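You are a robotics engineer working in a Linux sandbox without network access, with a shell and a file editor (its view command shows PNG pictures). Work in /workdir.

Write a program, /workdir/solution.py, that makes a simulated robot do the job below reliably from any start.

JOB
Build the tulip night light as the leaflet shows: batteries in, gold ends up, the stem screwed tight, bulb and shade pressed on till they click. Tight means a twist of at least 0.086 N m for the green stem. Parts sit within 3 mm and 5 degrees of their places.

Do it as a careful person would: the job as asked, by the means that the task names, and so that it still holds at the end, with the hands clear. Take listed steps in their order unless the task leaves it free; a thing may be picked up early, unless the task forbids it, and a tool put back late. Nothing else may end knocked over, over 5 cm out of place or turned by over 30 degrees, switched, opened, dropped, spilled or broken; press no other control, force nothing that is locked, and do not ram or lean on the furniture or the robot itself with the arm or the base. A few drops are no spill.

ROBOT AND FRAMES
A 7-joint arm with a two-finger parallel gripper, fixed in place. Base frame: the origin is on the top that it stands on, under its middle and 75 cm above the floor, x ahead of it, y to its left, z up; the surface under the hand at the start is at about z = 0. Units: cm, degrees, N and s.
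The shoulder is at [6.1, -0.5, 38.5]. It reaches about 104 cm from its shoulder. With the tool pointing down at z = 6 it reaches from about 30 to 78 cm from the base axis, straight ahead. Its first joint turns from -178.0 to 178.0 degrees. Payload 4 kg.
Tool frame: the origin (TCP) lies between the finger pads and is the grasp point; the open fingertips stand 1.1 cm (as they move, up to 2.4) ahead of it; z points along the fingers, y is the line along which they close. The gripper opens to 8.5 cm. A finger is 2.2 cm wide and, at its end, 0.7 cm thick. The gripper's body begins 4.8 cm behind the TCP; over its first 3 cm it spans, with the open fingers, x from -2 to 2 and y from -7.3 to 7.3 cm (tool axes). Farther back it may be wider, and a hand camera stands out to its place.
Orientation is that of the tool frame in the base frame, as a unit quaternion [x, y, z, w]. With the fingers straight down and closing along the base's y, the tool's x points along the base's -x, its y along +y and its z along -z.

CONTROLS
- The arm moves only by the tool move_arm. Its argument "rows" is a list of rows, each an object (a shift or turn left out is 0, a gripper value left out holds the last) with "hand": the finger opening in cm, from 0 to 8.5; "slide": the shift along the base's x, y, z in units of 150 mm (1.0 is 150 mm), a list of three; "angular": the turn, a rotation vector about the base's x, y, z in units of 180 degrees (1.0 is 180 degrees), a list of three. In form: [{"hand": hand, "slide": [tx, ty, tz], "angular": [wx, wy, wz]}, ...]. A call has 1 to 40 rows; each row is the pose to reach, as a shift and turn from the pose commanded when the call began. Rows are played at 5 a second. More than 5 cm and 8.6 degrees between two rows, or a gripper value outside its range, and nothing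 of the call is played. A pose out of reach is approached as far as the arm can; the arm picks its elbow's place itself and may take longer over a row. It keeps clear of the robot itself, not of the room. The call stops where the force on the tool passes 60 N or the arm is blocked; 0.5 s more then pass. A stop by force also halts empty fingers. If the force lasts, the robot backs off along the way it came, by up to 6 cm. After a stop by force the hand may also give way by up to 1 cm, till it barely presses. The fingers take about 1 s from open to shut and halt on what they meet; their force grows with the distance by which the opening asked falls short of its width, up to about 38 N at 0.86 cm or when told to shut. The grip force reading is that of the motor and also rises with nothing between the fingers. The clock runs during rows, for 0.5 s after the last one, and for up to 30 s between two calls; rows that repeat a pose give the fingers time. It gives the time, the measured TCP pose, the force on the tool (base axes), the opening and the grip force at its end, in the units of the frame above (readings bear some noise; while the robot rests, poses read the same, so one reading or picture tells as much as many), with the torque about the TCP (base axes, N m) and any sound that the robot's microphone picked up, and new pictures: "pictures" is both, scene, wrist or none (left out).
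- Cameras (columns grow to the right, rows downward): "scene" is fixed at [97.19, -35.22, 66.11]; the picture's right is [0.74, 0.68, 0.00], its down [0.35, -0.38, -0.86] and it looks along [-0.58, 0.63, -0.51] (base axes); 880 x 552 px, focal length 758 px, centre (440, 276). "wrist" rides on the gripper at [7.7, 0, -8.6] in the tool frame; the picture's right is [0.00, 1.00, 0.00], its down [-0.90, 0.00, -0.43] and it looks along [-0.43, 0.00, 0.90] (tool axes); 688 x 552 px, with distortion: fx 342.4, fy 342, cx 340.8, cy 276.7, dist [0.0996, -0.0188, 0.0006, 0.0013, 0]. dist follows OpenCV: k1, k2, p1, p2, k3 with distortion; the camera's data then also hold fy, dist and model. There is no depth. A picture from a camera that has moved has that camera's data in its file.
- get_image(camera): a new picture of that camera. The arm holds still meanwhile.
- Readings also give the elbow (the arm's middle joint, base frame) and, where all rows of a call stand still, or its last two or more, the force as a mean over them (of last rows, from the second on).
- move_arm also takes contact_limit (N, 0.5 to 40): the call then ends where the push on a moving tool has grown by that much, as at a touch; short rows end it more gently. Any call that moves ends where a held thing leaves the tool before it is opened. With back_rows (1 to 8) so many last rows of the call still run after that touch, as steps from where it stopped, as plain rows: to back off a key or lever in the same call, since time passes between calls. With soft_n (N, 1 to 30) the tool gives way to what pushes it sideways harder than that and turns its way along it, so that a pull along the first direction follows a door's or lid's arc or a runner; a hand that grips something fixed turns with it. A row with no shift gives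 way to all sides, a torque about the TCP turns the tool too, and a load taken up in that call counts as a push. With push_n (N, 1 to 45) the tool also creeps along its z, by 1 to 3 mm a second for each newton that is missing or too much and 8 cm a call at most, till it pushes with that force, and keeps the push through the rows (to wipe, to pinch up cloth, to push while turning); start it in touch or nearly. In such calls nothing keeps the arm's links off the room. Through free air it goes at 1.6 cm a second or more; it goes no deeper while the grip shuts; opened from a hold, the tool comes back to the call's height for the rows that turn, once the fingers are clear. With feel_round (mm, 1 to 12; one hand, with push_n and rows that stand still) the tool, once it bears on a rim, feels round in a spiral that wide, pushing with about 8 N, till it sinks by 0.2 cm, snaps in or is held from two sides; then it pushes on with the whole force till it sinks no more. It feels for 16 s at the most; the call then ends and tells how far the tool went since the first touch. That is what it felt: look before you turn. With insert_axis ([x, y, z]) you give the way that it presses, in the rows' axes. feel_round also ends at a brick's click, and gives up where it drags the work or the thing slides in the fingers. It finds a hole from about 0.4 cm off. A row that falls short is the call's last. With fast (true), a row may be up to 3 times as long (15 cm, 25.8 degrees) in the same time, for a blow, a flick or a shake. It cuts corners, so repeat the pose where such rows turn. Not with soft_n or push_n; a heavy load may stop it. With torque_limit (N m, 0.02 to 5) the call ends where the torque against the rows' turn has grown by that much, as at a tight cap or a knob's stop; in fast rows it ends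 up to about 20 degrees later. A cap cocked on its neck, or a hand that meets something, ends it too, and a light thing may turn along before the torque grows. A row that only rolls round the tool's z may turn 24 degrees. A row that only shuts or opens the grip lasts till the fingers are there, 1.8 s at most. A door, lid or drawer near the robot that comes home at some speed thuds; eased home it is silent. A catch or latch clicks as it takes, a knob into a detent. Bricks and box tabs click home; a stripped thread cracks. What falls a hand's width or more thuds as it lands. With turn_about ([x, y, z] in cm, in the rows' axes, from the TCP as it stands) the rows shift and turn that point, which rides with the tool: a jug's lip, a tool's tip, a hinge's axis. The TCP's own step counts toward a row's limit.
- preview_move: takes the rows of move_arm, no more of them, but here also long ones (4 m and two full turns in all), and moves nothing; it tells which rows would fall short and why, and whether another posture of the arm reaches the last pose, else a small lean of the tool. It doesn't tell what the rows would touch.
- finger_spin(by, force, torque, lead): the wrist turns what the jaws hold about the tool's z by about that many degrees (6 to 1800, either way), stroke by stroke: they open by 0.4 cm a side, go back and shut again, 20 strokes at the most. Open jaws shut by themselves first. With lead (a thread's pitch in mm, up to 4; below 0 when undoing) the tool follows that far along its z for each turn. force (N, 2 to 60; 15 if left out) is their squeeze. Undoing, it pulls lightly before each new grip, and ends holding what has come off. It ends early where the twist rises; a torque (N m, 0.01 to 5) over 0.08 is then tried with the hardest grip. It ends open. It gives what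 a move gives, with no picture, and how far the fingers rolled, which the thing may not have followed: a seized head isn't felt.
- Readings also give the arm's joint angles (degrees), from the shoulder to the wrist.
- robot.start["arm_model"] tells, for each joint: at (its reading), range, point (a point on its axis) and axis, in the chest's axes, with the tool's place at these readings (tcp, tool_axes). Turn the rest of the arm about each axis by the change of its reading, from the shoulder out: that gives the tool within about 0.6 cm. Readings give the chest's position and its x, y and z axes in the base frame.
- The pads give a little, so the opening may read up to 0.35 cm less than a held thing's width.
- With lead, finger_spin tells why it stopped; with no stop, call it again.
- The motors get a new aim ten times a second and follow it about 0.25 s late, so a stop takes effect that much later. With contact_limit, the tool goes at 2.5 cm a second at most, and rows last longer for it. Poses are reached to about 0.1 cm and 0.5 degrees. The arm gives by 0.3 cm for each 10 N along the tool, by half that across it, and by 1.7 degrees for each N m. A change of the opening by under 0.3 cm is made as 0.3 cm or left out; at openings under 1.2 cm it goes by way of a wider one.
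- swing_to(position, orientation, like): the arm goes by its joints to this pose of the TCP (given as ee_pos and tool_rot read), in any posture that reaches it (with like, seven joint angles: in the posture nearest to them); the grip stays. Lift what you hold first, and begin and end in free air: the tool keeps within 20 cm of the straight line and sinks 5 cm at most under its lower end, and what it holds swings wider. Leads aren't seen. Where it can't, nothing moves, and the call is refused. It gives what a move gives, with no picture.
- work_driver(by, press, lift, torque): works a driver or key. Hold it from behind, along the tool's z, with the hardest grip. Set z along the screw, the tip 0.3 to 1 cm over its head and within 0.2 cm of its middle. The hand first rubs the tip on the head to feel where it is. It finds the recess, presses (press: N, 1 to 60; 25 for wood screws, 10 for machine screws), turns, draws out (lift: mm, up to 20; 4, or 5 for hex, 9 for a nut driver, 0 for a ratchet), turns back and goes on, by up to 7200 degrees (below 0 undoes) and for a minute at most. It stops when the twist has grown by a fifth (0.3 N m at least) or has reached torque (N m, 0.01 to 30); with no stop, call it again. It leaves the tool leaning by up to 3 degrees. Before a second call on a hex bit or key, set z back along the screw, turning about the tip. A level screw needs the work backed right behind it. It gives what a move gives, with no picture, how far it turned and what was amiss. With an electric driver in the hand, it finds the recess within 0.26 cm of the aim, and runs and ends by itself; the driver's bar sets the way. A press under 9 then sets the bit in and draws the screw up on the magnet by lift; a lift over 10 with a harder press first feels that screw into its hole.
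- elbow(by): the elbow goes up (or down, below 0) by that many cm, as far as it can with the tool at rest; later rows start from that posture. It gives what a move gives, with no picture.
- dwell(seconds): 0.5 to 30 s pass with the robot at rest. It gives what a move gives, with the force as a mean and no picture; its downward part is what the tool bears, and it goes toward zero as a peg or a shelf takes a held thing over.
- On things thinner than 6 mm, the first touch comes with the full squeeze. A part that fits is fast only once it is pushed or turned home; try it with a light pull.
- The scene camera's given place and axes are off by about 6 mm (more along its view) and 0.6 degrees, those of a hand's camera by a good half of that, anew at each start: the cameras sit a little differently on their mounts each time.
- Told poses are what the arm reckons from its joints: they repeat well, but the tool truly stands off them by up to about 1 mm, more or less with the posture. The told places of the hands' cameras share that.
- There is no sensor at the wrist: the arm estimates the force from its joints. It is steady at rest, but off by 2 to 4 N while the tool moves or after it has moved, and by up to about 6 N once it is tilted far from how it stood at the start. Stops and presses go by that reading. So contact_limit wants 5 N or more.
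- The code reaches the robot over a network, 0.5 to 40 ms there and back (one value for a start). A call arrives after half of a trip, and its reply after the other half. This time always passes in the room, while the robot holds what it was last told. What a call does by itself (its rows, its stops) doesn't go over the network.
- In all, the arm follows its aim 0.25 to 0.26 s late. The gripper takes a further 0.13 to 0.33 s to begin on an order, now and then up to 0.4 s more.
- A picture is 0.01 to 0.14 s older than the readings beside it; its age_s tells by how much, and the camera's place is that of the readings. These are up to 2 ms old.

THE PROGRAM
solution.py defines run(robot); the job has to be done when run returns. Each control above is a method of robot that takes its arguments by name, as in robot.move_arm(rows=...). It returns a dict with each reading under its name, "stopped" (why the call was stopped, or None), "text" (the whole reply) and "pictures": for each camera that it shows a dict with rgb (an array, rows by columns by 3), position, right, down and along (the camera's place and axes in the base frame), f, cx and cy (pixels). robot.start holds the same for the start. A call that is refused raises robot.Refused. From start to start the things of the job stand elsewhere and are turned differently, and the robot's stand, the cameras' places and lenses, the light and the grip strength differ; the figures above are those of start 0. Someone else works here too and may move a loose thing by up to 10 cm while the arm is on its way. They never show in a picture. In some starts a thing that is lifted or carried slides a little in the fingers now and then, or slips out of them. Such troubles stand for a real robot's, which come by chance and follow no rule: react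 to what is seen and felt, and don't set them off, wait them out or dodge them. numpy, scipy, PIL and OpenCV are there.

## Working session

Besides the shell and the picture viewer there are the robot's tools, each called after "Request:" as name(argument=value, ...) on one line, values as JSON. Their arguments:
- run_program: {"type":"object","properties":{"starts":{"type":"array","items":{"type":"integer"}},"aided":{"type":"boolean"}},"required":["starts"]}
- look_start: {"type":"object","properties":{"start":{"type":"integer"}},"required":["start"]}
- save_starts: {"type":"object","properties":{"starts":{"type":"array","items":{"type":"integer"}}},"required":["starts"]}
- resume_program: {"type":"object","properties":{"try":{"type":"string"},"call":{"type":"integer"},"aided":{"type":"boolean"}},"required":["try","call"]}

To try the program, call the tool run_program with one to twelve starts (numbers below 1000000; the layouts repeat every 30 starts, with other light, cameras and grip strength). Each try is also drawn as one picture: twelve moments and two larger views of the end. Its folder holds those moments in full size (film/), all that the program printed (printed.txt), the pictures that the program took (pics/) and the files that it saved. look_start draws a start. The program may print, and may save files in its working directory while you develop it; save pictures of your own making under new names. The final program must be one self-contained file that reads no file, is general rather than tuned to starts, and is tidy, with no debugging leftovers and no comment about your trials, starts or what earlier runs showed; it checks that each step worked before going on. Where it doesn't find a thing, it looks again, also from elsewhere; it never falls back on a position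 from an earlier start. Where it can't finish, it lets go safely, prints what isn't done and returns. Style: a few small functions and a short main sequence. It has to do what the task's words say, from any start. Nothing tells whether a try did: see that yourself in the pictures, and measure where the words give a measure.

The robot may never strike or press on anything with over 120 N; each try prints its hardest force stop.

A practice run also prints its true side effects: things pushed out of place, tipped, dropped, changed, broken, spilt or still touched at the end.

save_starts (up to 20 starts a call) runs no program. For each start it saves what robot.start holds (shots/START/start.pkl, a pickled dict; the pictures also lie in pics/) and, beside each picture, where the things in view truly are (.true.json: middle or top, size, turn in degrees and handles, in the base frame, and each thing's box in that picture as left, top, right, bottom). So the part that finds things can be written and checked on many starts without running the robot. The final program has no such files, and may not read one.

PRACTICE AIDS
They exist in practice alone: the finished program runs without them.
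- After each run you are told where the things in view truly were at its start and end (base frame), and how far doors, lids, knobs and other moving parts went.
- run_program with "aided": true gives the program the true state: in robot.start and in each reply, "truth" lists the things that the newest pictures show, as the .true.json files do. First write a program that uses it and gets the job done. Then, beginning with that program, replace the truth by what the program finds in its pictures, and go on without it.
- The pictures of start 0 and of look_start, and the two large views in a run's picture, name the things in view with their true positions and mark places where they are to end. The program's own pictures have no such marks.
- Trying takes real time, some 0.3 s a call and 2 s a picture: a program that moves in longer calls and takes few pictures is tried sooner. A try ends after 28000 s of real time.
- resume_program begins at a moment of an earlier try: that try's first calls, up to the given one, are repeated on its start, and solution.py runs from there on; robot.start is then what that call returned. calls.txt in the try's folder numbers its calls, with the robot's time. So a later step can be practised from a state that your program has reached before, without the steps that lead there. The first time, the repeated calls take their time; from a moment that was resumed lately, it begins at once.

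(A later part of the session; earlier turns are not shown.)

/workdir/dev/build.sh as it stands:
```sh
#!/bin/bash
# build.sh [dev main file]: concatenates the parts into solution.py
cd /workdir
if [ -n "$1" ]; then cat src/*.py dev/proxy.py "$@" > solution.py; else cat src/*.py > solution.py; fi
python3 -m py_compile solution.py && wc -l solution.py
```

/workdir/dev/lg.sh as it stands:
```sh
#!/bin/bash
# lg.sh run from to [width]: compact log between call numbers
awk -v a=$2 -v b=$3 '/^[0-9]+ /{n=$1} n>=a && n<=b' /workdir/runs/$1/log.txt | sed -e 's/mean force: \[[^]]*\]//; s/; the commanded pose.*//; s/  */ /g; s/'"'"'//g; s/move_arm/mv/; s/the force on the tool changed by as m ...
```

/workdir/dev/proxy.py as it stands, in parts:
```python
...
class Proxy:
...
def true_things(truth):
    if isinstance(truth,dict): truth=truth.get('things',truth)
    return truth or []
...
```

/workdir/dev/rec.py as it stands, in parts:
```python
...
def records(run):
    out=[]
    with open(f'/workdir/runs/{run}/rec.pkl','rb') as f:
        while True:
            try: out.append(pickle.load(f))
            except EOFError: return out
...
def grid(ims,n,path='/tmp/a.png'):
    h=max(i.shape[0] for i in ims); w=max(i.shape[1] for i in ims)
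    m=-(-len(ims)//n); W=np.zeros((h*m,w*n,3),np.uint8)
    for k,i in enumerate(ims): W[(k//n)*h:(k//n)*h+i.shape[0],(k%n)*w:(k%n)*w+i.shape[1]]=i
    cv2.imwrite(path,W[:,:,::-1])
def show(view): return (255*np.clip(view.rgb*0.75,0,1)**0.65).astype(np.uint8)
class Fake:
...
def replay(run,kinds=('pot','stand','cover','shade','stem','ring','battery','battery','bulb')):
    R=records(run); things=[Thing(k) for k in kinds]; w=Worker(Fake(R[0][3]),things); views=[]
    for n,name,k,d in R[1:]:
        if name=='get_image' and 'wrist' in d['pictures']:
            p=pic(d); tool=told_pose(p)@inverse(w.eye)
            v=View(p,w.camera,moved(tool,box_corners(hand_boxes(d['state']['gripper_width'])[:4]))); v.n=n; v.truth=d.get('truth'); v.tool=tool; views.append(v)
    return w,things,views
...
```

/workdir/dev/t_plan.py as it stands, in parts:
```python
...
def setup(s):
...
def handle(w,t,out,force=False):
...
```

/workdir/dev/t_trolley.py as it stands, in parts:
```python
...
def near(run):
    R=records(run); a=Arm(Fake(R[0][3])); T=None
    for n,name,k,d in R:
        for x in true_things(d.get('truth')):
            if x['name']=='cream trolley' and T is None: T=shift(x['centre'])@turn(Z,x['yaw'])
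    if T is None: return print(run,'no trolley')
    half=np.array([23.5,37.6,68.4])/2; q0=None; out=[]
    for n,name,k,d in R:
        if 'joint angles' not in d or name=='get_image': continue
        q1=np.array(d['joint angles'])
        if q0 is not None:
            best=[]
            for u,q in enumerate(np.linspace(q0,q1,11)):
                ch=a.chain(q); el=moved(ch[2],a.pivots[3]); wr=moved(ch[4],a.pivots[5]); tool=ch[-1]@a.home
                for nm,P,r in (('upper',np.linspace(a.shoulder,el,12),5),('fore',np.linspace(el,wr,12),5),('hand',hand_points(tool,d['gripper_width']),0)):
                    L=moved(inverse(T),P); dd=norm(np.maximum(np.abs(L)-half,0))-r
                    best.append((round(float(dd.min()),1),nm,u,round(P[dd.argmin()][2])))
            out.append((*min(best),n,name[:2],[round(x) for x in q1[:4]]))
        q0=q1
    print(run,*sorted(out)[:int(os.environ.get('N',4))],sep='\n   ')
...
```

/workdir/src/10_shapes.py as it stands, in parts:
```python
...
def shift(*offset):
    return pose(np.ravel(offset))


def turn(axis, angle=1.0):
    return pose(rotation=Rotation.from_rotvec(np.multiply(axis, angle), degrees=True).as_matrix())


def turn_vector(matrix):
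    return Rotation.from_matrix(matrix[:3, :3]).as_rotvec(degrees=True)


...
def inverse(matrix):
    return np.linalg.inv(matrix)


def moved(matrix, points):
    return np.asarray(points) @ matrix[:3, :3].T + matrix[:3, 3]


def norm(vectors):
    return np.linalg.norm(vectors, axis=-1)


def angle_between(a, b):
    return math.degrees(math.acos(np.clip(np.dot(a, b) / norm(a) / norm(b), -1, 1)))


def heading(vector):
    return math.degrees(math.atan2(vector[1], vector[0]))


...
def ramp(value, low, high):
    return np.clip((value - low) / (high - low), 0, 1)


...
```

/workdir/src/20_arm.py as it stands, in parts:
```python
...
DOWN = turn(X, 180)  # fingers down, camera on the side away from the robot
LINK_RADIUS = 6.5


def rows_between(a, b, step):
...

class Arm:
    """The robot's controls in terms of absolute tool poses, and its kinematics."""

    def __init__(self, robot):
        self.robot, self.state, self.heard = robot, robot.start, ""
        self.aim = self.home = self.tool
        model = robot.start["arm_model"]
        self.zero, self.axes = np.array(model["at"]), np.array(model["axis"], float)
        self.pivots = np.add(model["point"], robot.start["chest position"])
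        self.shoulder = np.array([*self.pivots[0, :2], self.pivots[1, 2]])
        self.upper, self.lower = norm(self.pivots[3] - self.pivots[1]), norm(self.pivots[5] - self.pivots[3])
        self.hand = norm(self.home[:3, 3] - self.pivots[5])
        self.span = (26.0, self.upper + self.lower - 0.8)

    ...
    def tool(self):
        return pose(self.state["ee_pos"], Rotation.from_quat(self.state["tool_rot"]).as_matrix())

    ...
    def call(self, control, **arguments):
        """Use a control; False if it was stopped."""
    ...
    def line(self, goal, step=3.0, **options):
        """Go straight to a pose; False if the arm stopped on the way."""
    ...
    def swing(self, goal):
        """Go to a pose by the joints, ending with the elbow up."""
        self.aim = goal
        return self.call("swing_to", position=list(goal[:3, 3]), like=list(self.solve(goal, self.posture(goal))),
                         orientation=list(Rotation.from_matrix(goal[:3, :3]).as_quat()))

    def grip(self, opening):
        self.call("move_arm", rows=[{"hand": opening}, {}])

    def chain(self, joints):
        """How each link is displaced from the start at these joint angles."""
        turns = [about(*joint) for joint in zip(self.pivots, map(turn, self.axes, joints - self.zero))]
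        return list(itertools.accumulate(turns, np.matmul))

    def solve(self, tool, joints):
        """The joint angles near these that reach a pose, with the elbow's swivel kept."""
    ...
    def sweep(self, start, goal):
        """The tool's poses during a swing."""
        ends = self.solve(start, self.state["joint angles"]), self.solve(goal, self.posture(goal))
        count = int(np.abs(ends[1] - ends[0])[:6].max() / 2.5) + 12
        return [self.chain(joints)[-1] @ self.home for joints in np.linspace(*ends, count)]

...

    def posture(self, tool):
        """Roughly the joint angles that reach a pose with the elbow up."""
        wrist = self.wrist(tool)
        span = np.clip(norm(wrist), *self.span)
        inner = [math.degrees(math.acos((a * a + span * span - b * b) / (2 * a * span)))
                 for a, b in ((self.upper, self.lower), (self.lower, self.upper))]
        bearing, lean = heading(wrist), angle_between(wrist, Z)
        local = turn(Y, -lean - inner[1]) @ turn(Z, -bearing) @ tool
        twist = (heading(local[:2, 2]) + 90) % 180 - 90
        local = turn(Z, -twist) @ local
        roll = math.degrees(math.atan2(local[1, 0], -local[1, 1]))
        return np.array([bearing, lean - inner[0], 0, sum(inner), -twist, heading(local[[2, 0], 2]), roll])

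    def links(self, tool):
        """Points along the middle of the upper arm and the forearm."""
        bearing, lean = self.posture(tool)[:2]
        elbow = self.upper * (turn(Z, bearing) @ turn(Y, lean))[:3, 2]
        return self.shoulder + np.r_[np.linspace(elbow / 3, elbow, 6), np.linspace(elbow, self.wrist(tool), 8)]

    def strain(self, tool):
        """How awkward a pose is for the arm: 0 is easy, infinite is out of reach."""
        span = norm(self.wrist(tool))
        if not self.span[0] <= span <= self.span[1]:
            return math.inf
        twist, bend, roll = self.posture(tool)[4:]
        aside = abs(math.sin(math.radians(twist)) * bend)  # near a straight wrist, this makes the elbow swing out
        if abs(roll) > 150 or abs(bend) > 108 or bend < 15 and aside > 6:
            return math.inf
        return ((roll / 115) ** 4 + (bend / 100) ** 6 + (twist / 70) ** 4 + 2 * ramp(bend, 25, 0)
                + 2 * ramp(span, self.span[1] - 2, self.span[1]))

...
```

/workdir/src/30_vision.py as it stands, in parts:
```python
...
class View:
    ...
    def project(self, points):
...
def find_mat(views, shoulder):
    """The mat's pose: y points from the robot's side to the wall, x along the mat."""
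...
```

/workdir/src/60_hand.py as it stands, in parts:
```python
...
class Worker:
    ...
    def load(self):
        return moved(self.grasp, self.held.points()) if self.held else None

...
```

```bash
cd /workdir; cat > /tmp/t.py <<'EOF'
exec(open('/workdir/dev/rec.py').read())
R=records('016_start29'); a=Arm(Fake(R[0][3])); M=shift(51.3,-9.5,0)@turn(Z,-45)
print(a.pivots, a.axes, a.zero, a.upper,a.lower,a.hand, R[0][3]['arm_model']['range'])
for n,name,k,d in R:
    if n in (102,103):
        q=np.array(d['joint angles']); ch=a.chain(q); el=moved(ch[2],a.pivots[3]); wr=moved(ch[4],a.pivots[5]); tool=ch[-1]@a.home
        print(moved(inverse(M),[el,wr,tool[:3,3]]), moved(inverse(M),a.links(tool))[[5,-1]])
        for x in true_things(R[n-1][3].get('truth')): print(x['name'],moved(inverse(M),x['centre']),x['size'])
EOF
python3 /tmp/t.py; ls runs/016_start29/film runs/016_start29/pics | head -30
```

```text
[[  6.    -0.02  25.65]
 [  5.57  -0.35  38.48]
 [ 11.61  -9.31  56.54]
 [ 18.72 -17.6   74.54]
 [ 27.66 -34.95  67.19]
 [ 31.94 -43.9   63.49]
 [ 31.95 -43.94  46.74]] [[ 0.    0.    1.  ]
 [ 0.8   0.61  0.  ]
 [-0.31  0.41 -0.86]
 [ 0.88  0.46 -0.1 ]
 [-0.4   0.85  0.35]
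 [ 0.9   0.43 -0.  ]
 [ 0.    0.    1.  ]] [ -52.66   30.86   11.34   80.19   -6.1    69.44 -115.43] 42.080976699691746 31.441388328125722 30.950042003202512 [[-175.0, 175.0], [-126.0, 126.0], [-175.0, 175.0], [2.0, 145.0], [-175.0, 175.0], [-117.0, 117.0], [-175.0, 175.0]]
[[-21.52  11.84  48.16]
 [-15.43  26.41  20.97]
 [  4.79   8.74   5.57]] [[-21.92  12.01  48.16]
 [-15.44  26.39  20.96]]
cream lamp pot [ 13.58 -10.32   5.4 ] [8.9, 9.3, 9.7]
blue battery [-4.38  4.67  3.1 ] [1.4, 1.4, 5.0]
blue battery [ 3.96 -4.95  3.1 ] [1.4, 1.4, 5.0]
brown battery cover [-28.64   1.91   2.1 ] [8.0, 8.0, 3.4]
green leaf ring [16.69 10.61  3.8 ] [10.6, 2.6, 6.4]
green stem [6.08 7.64 8.5 ] [2.8, 2.8, 10.0]
white bulb [ 1.34 15.06  2.1 ] [2.8, 2.8, 3.0]
purple tulip shade [ -9.62 -15.7    3.2 ] [4.7, 4.5, 5.3]
brown work mat [0.  0.  0.3] [52.0, 34.0, 0.6]
night light leaflet [ 2.05 27.93 13.3 ] [42.0, 19.3, 26.5]
battery stand [-17.04  -4.03   1.5 ] [10.0, 4.4, 1.8]
runs/016_start29/film:
00_0s.png
01_35s.png
02_58s.png
03_86s.png
04_119s.png
05_153s.png
06_204s.png
07_256s.png
08_320s.png
09_437s.png
10_559s.png
11_665s.png

runs/016_start29/pics:
000_scene.json
000_scene.png
000_wrist.json
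000_wrist.png
004_wrist.json
004_wrist.png
006_wrist.json
006_wrist.png
009_wrist.json
009_wrist.png
012_wrist.json
012_wrist.png
015_wrist.json
015_wrist.png
017_wrist.jsonTraceback (most recent call last):
  File "/tmp/t.py", line 8, in <module>
    for x in true_things(R[n-1][3].get('truth')): print(x['name'],moved(inverse(M),x['centre']),x['size'])
                                                                                                ~^^^^^^^^
KeyError: 'size'
```

```bash
cd /workdir; dev/lg.sh 016_start3 120 141 130 | grep -v "picture$\|>>" | sed 's/F \[[^]]*\]//'; grep finger_spin runs/016_start3/log.txt | grep -o "q \[[^]]*\]"; awk '/q \[/{match($0,/q \[[^]]*\]/); print $1, substr($0,RSTART,RLENGTH)}' runs/016_start3/log.txt | awk -F'[][,]' '$2>62' | head -20
```

```text
121 mv {rows: 3} t227 [29.98 40.63 19.33]  w1.21 q [60, 36, 0, 98, 0, 45, -76] 
123 mv {rows: 3} t229 [29.97 40.65 18.62]  w1.21 q [60, 37, 1, 99, -1, 44, -77] 
124 mv {rows: 4, cl: 6} t230 [29.97 40.58 18.03]  w1.21 q [59, 37, 0, 100, -1, 43, -76] 
125 mv {rows: 6, cl: 6} t232 [29.94 40.59 17.16]  w1.21 q [59, 38, 0, 100, -1, 42, -76] 
126 mv {rows: 2} t233 [29.93 40.6 17.16]  w2.22 q [59, 38, 0, 100, -1, 42, -76] 
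127 mv {rows: 2} t234 [30.04 40.6 17.03]  w2.22 q [60, 38, 1, 100, -1, 42, -77] 
128 finger_spin {by: 360, force: 15, torque: 0.12, lead: 4} t266 [29.9 40.64 16.96]  w1.83 q [64, 38, 6, 100, 
129 mv {rows: 2} t267 [30.03 40.69 17.16]  w1.83 q [64, 38, 6, 100, -6, 42, -72] 
130 finger_spin {by: 360, force: 15, torque: 0.12, lead: 4} t300 [29.86 40.64 17.13]  w1.83 q [64, 38, 7, 100, 
131 mv {rows: 2} t300 [30.01 40.67 17.1 ]  w1.83 q [64, 38, 7, 100, -7, 42, -71] 
132 finger_spin {by: 360, force: 15, torque: 0.12, lead: 4} t333 [29.95 40.66 17.06]  w1.83 q [64, 39, 8, 100, 
133 mv {rows: 2} t334 [29.94 40.62 17.19]  w1.83 q [65, 38, 8, 100, -7, 43, -71] 
134 finger_spin {by: 360, force: 15, torque: 0.12, lead: 4} t366 [30.02 40.61 17.11]  w1.83 q [65, 38, 8, 100, 
135 mv {rows: 2} t367 [29.9 40.67 17.14]  w1.83 q [65, 38, 8, 100, -7, 42, -71] 
136 finger_spin {by: 360, force: 15, torque: 0.12, lead: 4} t379 [29.92 40.68 17.13]  w1.83 q [67, 39, 12, 100
137 mv {rows: 3} t380 [30.03 40.63 17.19]  w1.83 q [64, 38, 8, 100, -8, 42, -71] 
138 finger_spin {by: 360, force: 15, torque: 0.12, lead: 4} t392 [30.03 40.64 17.18]  w1.83 q [65, 38, 9, 100,
139 mv {rows: 2} t393 [30.03 40.64 17.18]  w3.43 q [65, 38, 9, 100, -8, 42, -73] 
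140 mv {rows: 4} t395 [29.98 40.63 23.21]  w3.43 q [66, 33, 10, 97, -7, 51, -74] 
141 swing_to {} t397 [34.39 40.62 30.17]  w3.43 q [55, 30, 0, 86, 0, 64, -56] 
q [64, 38, 6, 100, -6, 42, -72]
q [64, 38, 7, 100, -7, 42, -71]
q [64, 39, 8, 100, -8, 43, -71]
q [65, 38, 8, 100, -7, 42, -71]
q [67, 39, 12, 100, -11, 42, -82]
q [65, 38, 9, 100, -8, 42, -73]
119 q [64, 32, 0, 98, 0, 51, -81]
128 q [64, 38, 6, 100, -6, 42, -72]
129 q [64, 38, 6, 100, -6, 42, -72]
130 q [64, 38, 7, 100, -7, 42, -71]
131 q [64, 38, 7, 100, -7, 42, -71]
132 q [64, 39, 8, 100, -8, 43, -71]
133 q [65, 38, 8, 100, -7, 43, -71]
134 q [65, 38, 8, 100, -7, 42, -71]
135 q [65, 38, 8, 100, -7, 42, -71]
136 q [67, 39, 12, 100, -11, 42, -82]
137 q [64, 38, 8, 100, -8, 42, -71]
138 q [65, 38, 9, 100, -8, 42, -73]
139 q [65, 38, 9, 100, -8, 42, -73]
140 q [66, 33, 10, 97, -7, 51, -74]
169 q [63, 28, -2, 90, 1, 62, 84]
```

```bash
cd /workdir; python3 - <<'EOF'
def sub(p,a,b):
    s=open(p).read(); assert s.count(a)==1,(p,a,s.count(a)); open(p,'w').write(s.replace(a,b))
sub('src/20_arm.py','''class Arm:
    """The robot's controls in terms of absolute tool poses, and its kinematics."""

    def __init__(self, robot):
        self.robot, self.state, self.heard = robot, robot.start, ""
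''','''def twist_bend_twist(matrix):
    """A turn as turns about z, y and z again, the first of them within a quarter turn."""
    first = (heading(matrix[:2, 2]) + 90) % 180 - 90
    rest = turn(Z, -first) @ matrix
    return np.array([first, heading(rest[[2, 0], 2]), heading(rest[1, [1, 0]])])


class Arm:
    """The robot's controls in terms of absolute tool poses, and its kinematics. The elbow keeps right of shunned."""

    def __init__(self, robot):
        self.robot, self.state, self.heard, self.shunned = robot, robot.start, "", 1000 * Y
''')
s=open('src/20_arm.py').read()
a=s.index('    def posture(self, tool):'); b=s.index('    def strain(self, tool):')
s=s[:a]+'''    def posture(self, tool):
        """Roughly the joint angles that reach a pose with the elbow up."""
        wrist = self.wrist(tool)
        span = np.clip(norm(wrist), *self.span)
        inner = [math.degrees(math.acos((a * a + span * span - b * b) / (2 * a * span)))
                 for a, b in ((self.upper, self.lower), (self.lower, self.upper))]
        facing, lean = turn(Z, -heading(wrist)), angle_between(wrist, Z)
        side = moved(facing, self.shunned - self.shoulder)[1]
        swivel = SWIVEL * ramp(side, 20, 2) * ramp(lean - inner[0], 10, 35)
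        upper = turn(Y, lean) @ turn(Z, swivel) @ turn(Y, -inner[0])
        hand = turn(Y, -sum(inner)) @ upper.T @ facing @ tool @ turn(Z, 180)
        return np.r_[twist_bend_twist(upper) * [1, 1, -1] + heading(wrist) * X, sum(inner),
                     twist_bend_twist(hand) * [-1, 1, -1]]

    def links(self, tool):
        """Points along the middle of the upper arm and the forearm."""
        bearing, lean = self.posture(tool)[:2]
        elbow = self.upper * (turn(Z, bearing) @ turn(Y, lean))[:3, 2]
        return self.shoulder + np.r_[np.linspace(elbow / 3, elbow, 6), np.linspace(elbow, self.wrist(tool), 8)]

'''+s[b:]
s=s.replace('LINK_RADIUS = 6.5\n','LINK_RADIUS = 6.5\nSWIVEL = 30  # the most that the elbow is swung aside\n')
open('src/20_arm.py','w').write(s)
EOF
cat > /tmp/t.py <<'EOF'
exec(open('/workdir/dev/t_plan.py').read())
w=setup(18); a=w.arm
for sh in (1000*Y,np.array([24.25,25,0])):
  a.shunned=sh
  for p,R in (((38.1,39.1,4),0),((38.1,39.1,10),0),((25,26,4),0),((62,12,20),0),((50,30,20),30)):
    t=shift(*p)@turn(Z,heading(p))@turn(Y,-R)@DOWN@turn(Z,20); q=a.posture(t); e=a.chain(q)[-1]@a.home
    print(p,q.round(0),a.solve(t,q).round(0),(e[:3,3]-t[:3,3]),norm(turn_vector(e@inverse(t))).round(1),'elbow',a.links(t)[5],'strain %.1f'%a.strain(t))
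t0=time.process_time(); [a.strain(t) for _ in range(1000)]; print(time.process_time()-t0)
EOF
python3 /tmp/t.py
```

```text
(38.1, 39.1, 4) [ 51.  56.   0.  94.   0.  30. -25.] [ 50.  56.   0.  94.   0.  30. -25.] [-0.12  0.06  0.01] 0.0 elbow [28.08 26.9  62.14] strain 0.0
(38.1, 39.1, 10) [ 51.  49.   0.  94.   0.  37. -25.] [ 50.  49.   0.  94.   0.  37. -25.] [-0.12  0.06  0.01] 0.0 elbow [26.13 24.53 66.11] strain 0.0
(25, 26, 4) [ 54.  48.   0. 130.   0.   1. -28.] [ 54.  48.   0. 130.   0.   1. -28.] [-0.12  0.06  0.01] 0.0 elbow [24.58 25.43 66.38] strain 1.9
(62, 12, 20) [ 12.  46.   0.  75.   0.  58. -21.] [ 12.  47.   0.  75.   0.  58. -21.] [-0.05  0.12  0.01] 0.0 elbow [35.83  6.39 67.45] strain 0.0
(50, 30, 20) [ 36.  32.   0. 118. -81.  -2.  57.] [ 35.  32.   0. 118. -81.  -2.  57.] [-0.05  0.08  0.01] 0.0 elbow [24.13 13.01 74.15] strain 3.8
(38.1, 39.1, 4) [ 30.  61. -35.  94.  49.  41. -64.] [ 30.  62. -35.  93.  50.  41. -64.] [-0.29 -0.3   0.65] 0.0 elbow [37.98 18.45 58.66] strain 0.3
(38.1, 39.1, 10) [ 28.  55. -38.  94.  44.  46. -60.] [ 29.  56. -38.  93.  44.  47. -60.] [-0.36 -0.38  0.65] 0.0 elbow [36.31 16.39 62.62] strain 0.2
(25, 26, 4) [  27.   56.  -37.  130.   89.   30. -113.] [  27.   57.  -37.  129.   90.   30. -113.] [-0.35 -0.38  0.65] 0.0 elbow [36.9  15.86 62.23] strain 3.6
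(62, 12, 20) [ 12.  46.   0.  75.   0.  58. -21.] [ 12.  47.   0.  75.   0.  58. -21.] [-0.05  0.12  0.01] 0.0 elbow [35.83  6.39 67.45] strain 0.0
(50, 30, 20) [ 16.  35. -27. 118. -86. -17.  67.] [ 16.  35. -27. 118. -86. -17.  67.] [-0.44 -0.17  0.34] 0.0 elbow [28.89  6.75 73.13] strain inf
0.1798578930000001
```

```bash
cd /workdir; python3 - <<'EOF'
def sub(p,a,b):
    s=open(p).read(); assert s.count(a)==1,(p,a,s.count(a)); open(p,'w').write(s.replace(a,b))
sub('src/20_arm.py','''        swivel = SWIVEL * ramp(side, 20, 2) * ramp(lean - inner[0], 10, 35)
''','''        swivel = 25 * ramp(side, 11, -1) * ramp(lean - inner[0], 10, 35)
''')
sub('src/20_arm.py','SWIVEL = 30  # the most that the elbow is swung aside\n','')
EOF
cat > dev/e6.py <<'EOF'
def run(robot):
    R=Proxy(robot); a=Arm(R)
    def q(t): print(t,[round(x) for x in a.state['joint angles']],np.round(a.state['elbow']))
    def at(p,roll): 
        t=shift(*p)@turn(Z,heading(np.array(p)-a.shoulder))@DOWN
        return t@turn(Z,a.posture(t)[6]-roll)
    for roll in (-80,0,45,90):
        t=at((52,5,24),roll); a.swing(t); q('start %d'%roll)
        a.line(t@turn(Z,90)); q('  cw 90')
        a.line(t); q('  back')
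    for roll in (-80,45):
        t=at((52,5,24),roll); a.swing(t); q('start %d'%roll); a.grip(2)
        for by in (60,90,180): a.call('finger_spin',by=by,force=15,torque=0.12,lead=4); q('  spin %d'%by)
    for p in ((40,0,18),(55,0,18)):
        a.shunned=np.array([30,2,0.]); t=at(p,-40); a.swing(t); q('swivelled %s'%a.posture(t).round())
        a.line(shift(0,0,10)@t); q('  up %s'%a.posture(a.aim).round()); a.line(t); q('  down')
EOF
dev/build.sh dev/e6.py
```

```text
1441 solution.py
```

Request:
run_program(starts=[3], aided=true)

```text
start 3: the program ran to its end; ended at 95 s after 28 calls; force stops 0; side effects: none; picture: runs/017_start3/film.png
truly, at the start (base frame, cm): cream lamp pot middle [29.9, 40.6, 5.5], turned 76.0 degrees; blue battery middle [41.4, 32.5, 3.1], turned -55.0 degrees; blue battery middle [41.4, 35.7, 3.1], turned 92.0 degrees; brown battery cover middle [36.6, 16.1, 2.3], turned 138.0 degrees; green leaf ring middle [69.2, 30.2, 3.8], turned -170.0 degrees; green stem middle [51.9, 28.6, 5.6], turned 95.0 degrees; white bulb middle [56.8, 19.4, 2.1], turned -14.0 degrees; purple tulip shade middle [46.9, 0.5, 2.3], turned 114.0 degrees; battery stand middle [31.0, 25.5, 1.5], turned 0.0 degrees; brown work mat middle [48.0, 29.5, 0.3], turned 0.0 degrees
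truly, at the end (base frame, cm): cream lamp pot middle [29.9, 40.6, 5.5], turned 76.0 degrees; blue battery middle [41.4, 32.5, 3.1], turned -55.0 degrees; blue battery middle [41.4, 35.7, 3.1], turned 92.0 degrees; brown battery cover middle [36.6, 16.1, 2.3], turned 138.0 degrees; green leaf ring middle [69.2, 30.2, 3.8], turned -170.0 degrees; green stem middle [51.9, 28.6, 5.6], turned 95.0 degrees; white bulb middle [56.8, 19.4, 2.1], turned -14.0 degrees; purple tulip shade middle [46.9, 0.5, 2.3], turned 114.0 degrees; brown work mat middle [48.0, 29.5, 0.3], turned 0.0 degrees; battery stand middle [31.0, 25.5, 1.5], turned 0.0 degrees
start -80 [6, 31, 0, 98, -1, 51, -79] [28.  2. 74.]
  cw 90 [22, 32, 24, 98, -16, 53, -156] [27.  8. 74.]
  back [7, 31, 1, 98, -1, 51, -79] [28.  2. 74.]
start 0 [5, 31, -1, 98, 1, 51, 0] [28.  2. 75.]
  cw 90 [21, 32, 23, 98, -15, 53, -76] [27.  7. 74.]
  back [6, 31, -1, 98, 1, 51, -1] [28.  2. 75.]
start 45 [5, 31, -1, 98, 1, 51, 44] [28.  2. 75.]
  cw 90 [21, 32, 23, 98, -15, 53, -31] [27.  8. 74.]
  back [5, 31, -2, 97, 1, 51, 44] [28.  1. 74.]
start 90 [6, 31, 0, 98, 0, 51, 90] [28.  2. 75.]
  cw 90 [23, 32, 25, 98, -17, 53, 16] [27.  8. 74.]
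  back [6, 31, 0, 97, 0, 52, 90] [28.  2. 74.]
start -80 [6, 31, 0, 98, 0, 51, -80] [28.  2. 75.]
  spin 60 [6, 31, 0, 98, 0, 51, -80] [28.  2. 75.]
  spin 90 [6, 31, 0, 98, 0, 51, -80] [28.  2. 75.]
  spin 180 [6, 31, 0, 98, 0, 51, -80] [28.  2. 75.]
start 45 [6, 31, -1, 98, 1, 51, 44] [28.  2. 75.]
  spin 60 [6, 31, -1, 98, 1, 51, 44] [28.  2. 75.]
  spin 90 [6, 31, -1, 98, 1, 51, 44] [28.  2. 75.]
  spin 180 [6, 31, -1, 98, 1, 51, 44] [28.  2. 75.]
swivelled [-19.  28. -25. 124.  22.  32. -40.] [-18, 28, -23, 124, 21, 32, -38] [25. -7. 76.]
  up [ -8.  14. -10. 117.   3.  50. -21.] [-24, 16, -30, 116, 10, 50, -28] [16. -5. 79.]
  down [-18, 28, -24, 124, 21, 32, -39] [25. -7. 76.]
swivelled [-17.  42. -28.  95.  25.  49. -40.] [-16, 42, -26, 95, 24, 48, -39] [33. -8. 70.]
  up [-17.  33. -27.  89.  16.  62. -33.] [-18, 34, -29, 88, 18, 62, -34] [28. -8. 73.]
  down [-16, 42, -25, 95, 23, 48, -38] [33. -8. 70.]
```

```bash
cd /workdir; python3 - <<'EOF'
def sub(p,a,b):
    s=open(p).read(); assert s.count(a)==1,(p,a,s.count(a)); open(p,'w').write(s.replace(a,b))
sub('src/20_arm.py','''        swivel = 25 * ramp(side, 11, -1) * ramp(lean - inner[0], 10, 35)
''','''        swivel = 2 * np.clip(self.berth - side, 0, 14) * ramp(lean - inner[0], 0, 15)
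''')
sub('src/20_arm.py','''kinematics. The elbow keeps right of shunned."""

    def __init__(self, robot):
        self.robot, self.state, self.heard, self.shunned = robot, robot.start, "", 1000 * Y
''','''kinematics."""

    def __init__(self, robot):
        self.robot, self.state, self.heard = robot, robot.start, ""
        self.shunned, self.berth = 1000 * Y, BERTH  # the elbow passes right of this point, by that much
''')
sub('src/20_arm.py','LINK_RADIUS = 6.5\n','LINK_RADIUS, BERTH = 6.5, 10\n')
EOF
cat > /tmp/t.py <<'EOF'
exec(open('/workdir/dev/t_plan.py').read())
def seg_dist(P,a,b):
    t=np.clip((P-a)@(b-a)/max((b-a)@(b-a),1e-9),0,1); return norm(P-a-t[:,None]*(b-a))
for s in (8,14,26):
    w=setup(s); a=w.arm; sw=a.swing
    def swing(goal):
        P=np.array([t[:3,3] for t in a.sweep(a.aim,goal)]); q0=np.array(a.state['joint angles']); q1=a.solve(goal,a.posture(goal))
        dev=seg_dist(P,P[0],P[-1]).max(); sink=min(P[0,2],P[-1,2])-P[:,2].min()
        if dev>12 or sink>3: print(s,'dev %.0f sink %.1f'%(dev,sink),q0.round(),q1.round(),P[0],P[-1])
        return sw(goal)
    a.swing=swing
    for t in w.table.things:
        if t.kind in('shade','stem'): handle(w,t,[])
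EOF
python3 /tmp/t.py
```

```text
8 dev 14 sink 10.4 [-28.  67.   0.  39.  13.  24.   2.] [-54.  43.   0.  91. -33.  85. -36.] [ 86.8  -45.98  27.  ] [ 40.64 -18.29  27.  ]
14 dev 9 sink 7.6 [-14.  67.   0.  37.  23.  38. -57.] [-51.  60.   0.  54. -37.  88. 102.] [ 90.36 -28.75  24.  ] [ 55.91 -31.66  24.  ]
14 dev 11 sink 7.0 [-47.  43.   0.  87. -40.  49. -79.] [-34.  44.   0. 122.   3. -47.  -1.] [ 55.72 -31.21  22.5 ] [ 59.21 -34.82  22.5 ]
26 dev 3 sink 3.0 [-26.  63.   0.  57.  -3.  20. -26.] [-36.  70.   0.  52. -76.  34. 117.] [ 82.53 -36.19  18.  ] [ 84.93 -36.46  18.  ]
26 dev 17 sink 12.6 [-33.  68.   0.  33. -51.  42.  85.] [  -5.   50.    0.   75.   26.  105. -136.] [ 89.86 -36.    30.  ] [ 40.83 -16.24  30.  ]
26 dev 10 sink 7.7 [-50.  33.   0. 100. -29.  73. -37.] [-24.  35.   0. 111.   3. -16.  -2.] [ 39.66 -17.48  27.  ] [ 65.86 -26.03  27.  ]
```

```bash
cd /workdir; cat > /tmp/t.py <<'EOF'
exec(open('/workdir/dev/rec.py').read())
D={}
def add(s,xs):
    for x in xs:
        if x['name'] in('brown work mat','cream trolley','night light leaflet','toy panda','battery stand'): D.setdefault(s%30,{}).setdefault(x['name'].split()[-1],[]).append((*x['centre'][:2],x['yaw']))
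for f in glob.glob('shots/*/pics/000_*.true.json'): add(int(f.split('/')[1]),true_things(json.load(open(f))))
for f in sorted(glob.glob('runs/01[56]_start*')):
    run=f.split('/')[1]
    for n,name,k,d in records(run): add(int(run.split('start')[1]),true_things(d.get('truth')))
for s in sorted(D):
    d=D[s]; u={k:list(dict.fromkeys(v)) for k,v in d.items()}
    if 'mat' not in u: print(s,'no mat'); continue
    m=u['mat'][0]; M=inverse(shift(m[0],m[1],0)@turn(Z,m[2])); o=[]
    T=None
    if 'trolley' in u: T=shift(*u['trolley'][0][:2],0)@turn(Z,u['trolley'][0][2])
    elif 'panda' in u: T=shift(*u['panda'][0][:2],0)@turn(Z,u['panda'][0][2])@shift(-24,-20.2,0)
    if T is not None: o.append('corner %s'%moved(M@T,[11.75,-18.8,0])[:2].round(1))
    if 'leaflet' in u: o.append('leaflet %s'%moved(M,[*u['leaflet'][0][:2],0])[:2].round(1))
    print(s,'yaw',m[2],'robot',moved(M,[0,0,0])[:2].round(1),*o,'MOVED %s'%u['mat'] if max(norm(np.subtract(x,m)) for x in u['mat'])>1.5 else '')
EOF
python3 /tmp/t.py
```

```text
0 yaw 0.0 robot [-48.  -29.5] corner [-43.8  -4.5] leaflet [ 2. 28.] 
2 yaw 0.0 robot [-49.6 -28.8] corner [-45.4  -3.8] leaflet [-0.3 28.7] 
3 yaw 0.0 robot [-48.  -29.5] corner [-43.8  -4.5] leaflet [-4.3 28.7] 
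4 yaw -39.0 robot [-53.8 -20.8] corner [-37.    2.6] leaflet [11.9 30.1] 
5 yaw -45.0 robot [-41.7 -27.4] leaflet [ 0.2 30.1] 
6 yaw -46.0 robot [-49.5 -29.5] leaflet [-4.5 29.7] 
7 no mat
8 yaw -45.0 robot [-58.  -29.6] corner [-43.8  -4.6] leaflet [ 2.1 27.9] 
9 yaw -45.0 robot [-43.  -29.6] corner [-43.8  -4.6] leaflet [ 3.1 28.7] 
10 yaw -44.0 robot [-58.7 -26.8] 
11 yaw 0.0 robot [-48.  -29.5] 
12 yaw -43.0 robot [-48.1 -25.8] corner [-43.  -1.] 
13 yaw -45.0 robot [-43.  -29.6] corner [-50.8  -5.9] leaflet [ 2.1 27.9] 
14 yaw -45.0 robot [-48.  -29.5] corner [-43.8  -4.4] leaflet [ 1.3 28.8] 
15 yaw 0.0 robot [-58.  -29.5] corner [-43.8  -4.5] leaflet [ 2. 28.] 
16 yaw -45.0 robot [-58.  -29.6] corner [-43.8  -4.6] leaflet [ 2.1 27.9] 
17 yaw -45.0 robot [-58.  -29.6] corner [-43.7  -4.6] leaflet [ 2.1 27.9] 
18 yaw 0.0 robot [-64.1 -28.9] corner [-39.8  -3.9] leaflet [ 6.6 29.2] 
19 yaw -45.0 robot [-53.  -29.5] corner [-43.8  -4.4] leaflet [-0.6 28.7] 
20 yaw 0.0 robot [-38.  -29.5] leaflet [ 2. 28.] 
21 yaw -1.0 robot [-38.  -29.6] corner [-44.2  -4.7] leaflet [ 1.  28.6] 
23 no mat
24 yaw 0.0 robot [-48.  -29.5] corner [-43.8  -4.5] leaflet [ 1.3 29.2] 
25 yaw -48.0 robot [-39.2 -29.5] corner [-36.2  -4.2] leaflet [13.9 31.4] 
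26 yaw -44.0 robot [-57.7 -28.2] corner [-48.   -3.4] leaflet [-1.7 28.2] 
27 yaw -46.0 robot [-47.5 -28.4] corner [-43.7  -3.3] leaflet [-0.6 30.9] 
28 yaw -1.0 robot [-44.  -29.3] 
29 yaw -45.0 robot [-43.  -29.6] corner [-43.8  -4.6] leaflet [ 2.1 27.9] 
```

```bash
cd /workdir; N=6 python3 dev/t_trolley.py 016_start25; cat > /tmp/t.py <<'EOF'
exec(open('/workdir/dev/rec.py').read())
ims=[]
for run in ['016_start%d'%s for s in (25,18,3,13,16,29)]:
    w,things,V=replay(run); w.table.mat=find_mat(V[:2],w.arm.shoulder)[0]
    im=show(V[0]).copy(); p=V[0].project(moved(w.table.mat,np.array([-43.8,-4.5,0.])))
    cv2.circle(im,tuple(p.astype(int)),5,(255,0,0),2); ims.append(cv2.resize(im,None,fx=.7,fy=.7))
grid(ims,3)
EOF
python3 /tmp/t.py
```

```text
016_start25
   (0.0, 'hand', 0, 40, 1, 'mo', [-73, 32, -71, 97])
   (4.9, 'upper', 0, 57, 108, 'mo', [18, 46, 0, 126])
   (4.9, 'upper', 0, 57, 109, 'mo', [17, 40, -1, 126])
   (4.9, 'upper', 7, 58, 107, 'mo', [18, 46, 0, 126])
   (5.2, 'upper', 9, 63, 105, 'mo', [17, 36, -2, 126])
   (5.3, 'upper', 0, 59, 111, 'mo', [16, 29, -3, 124])
```

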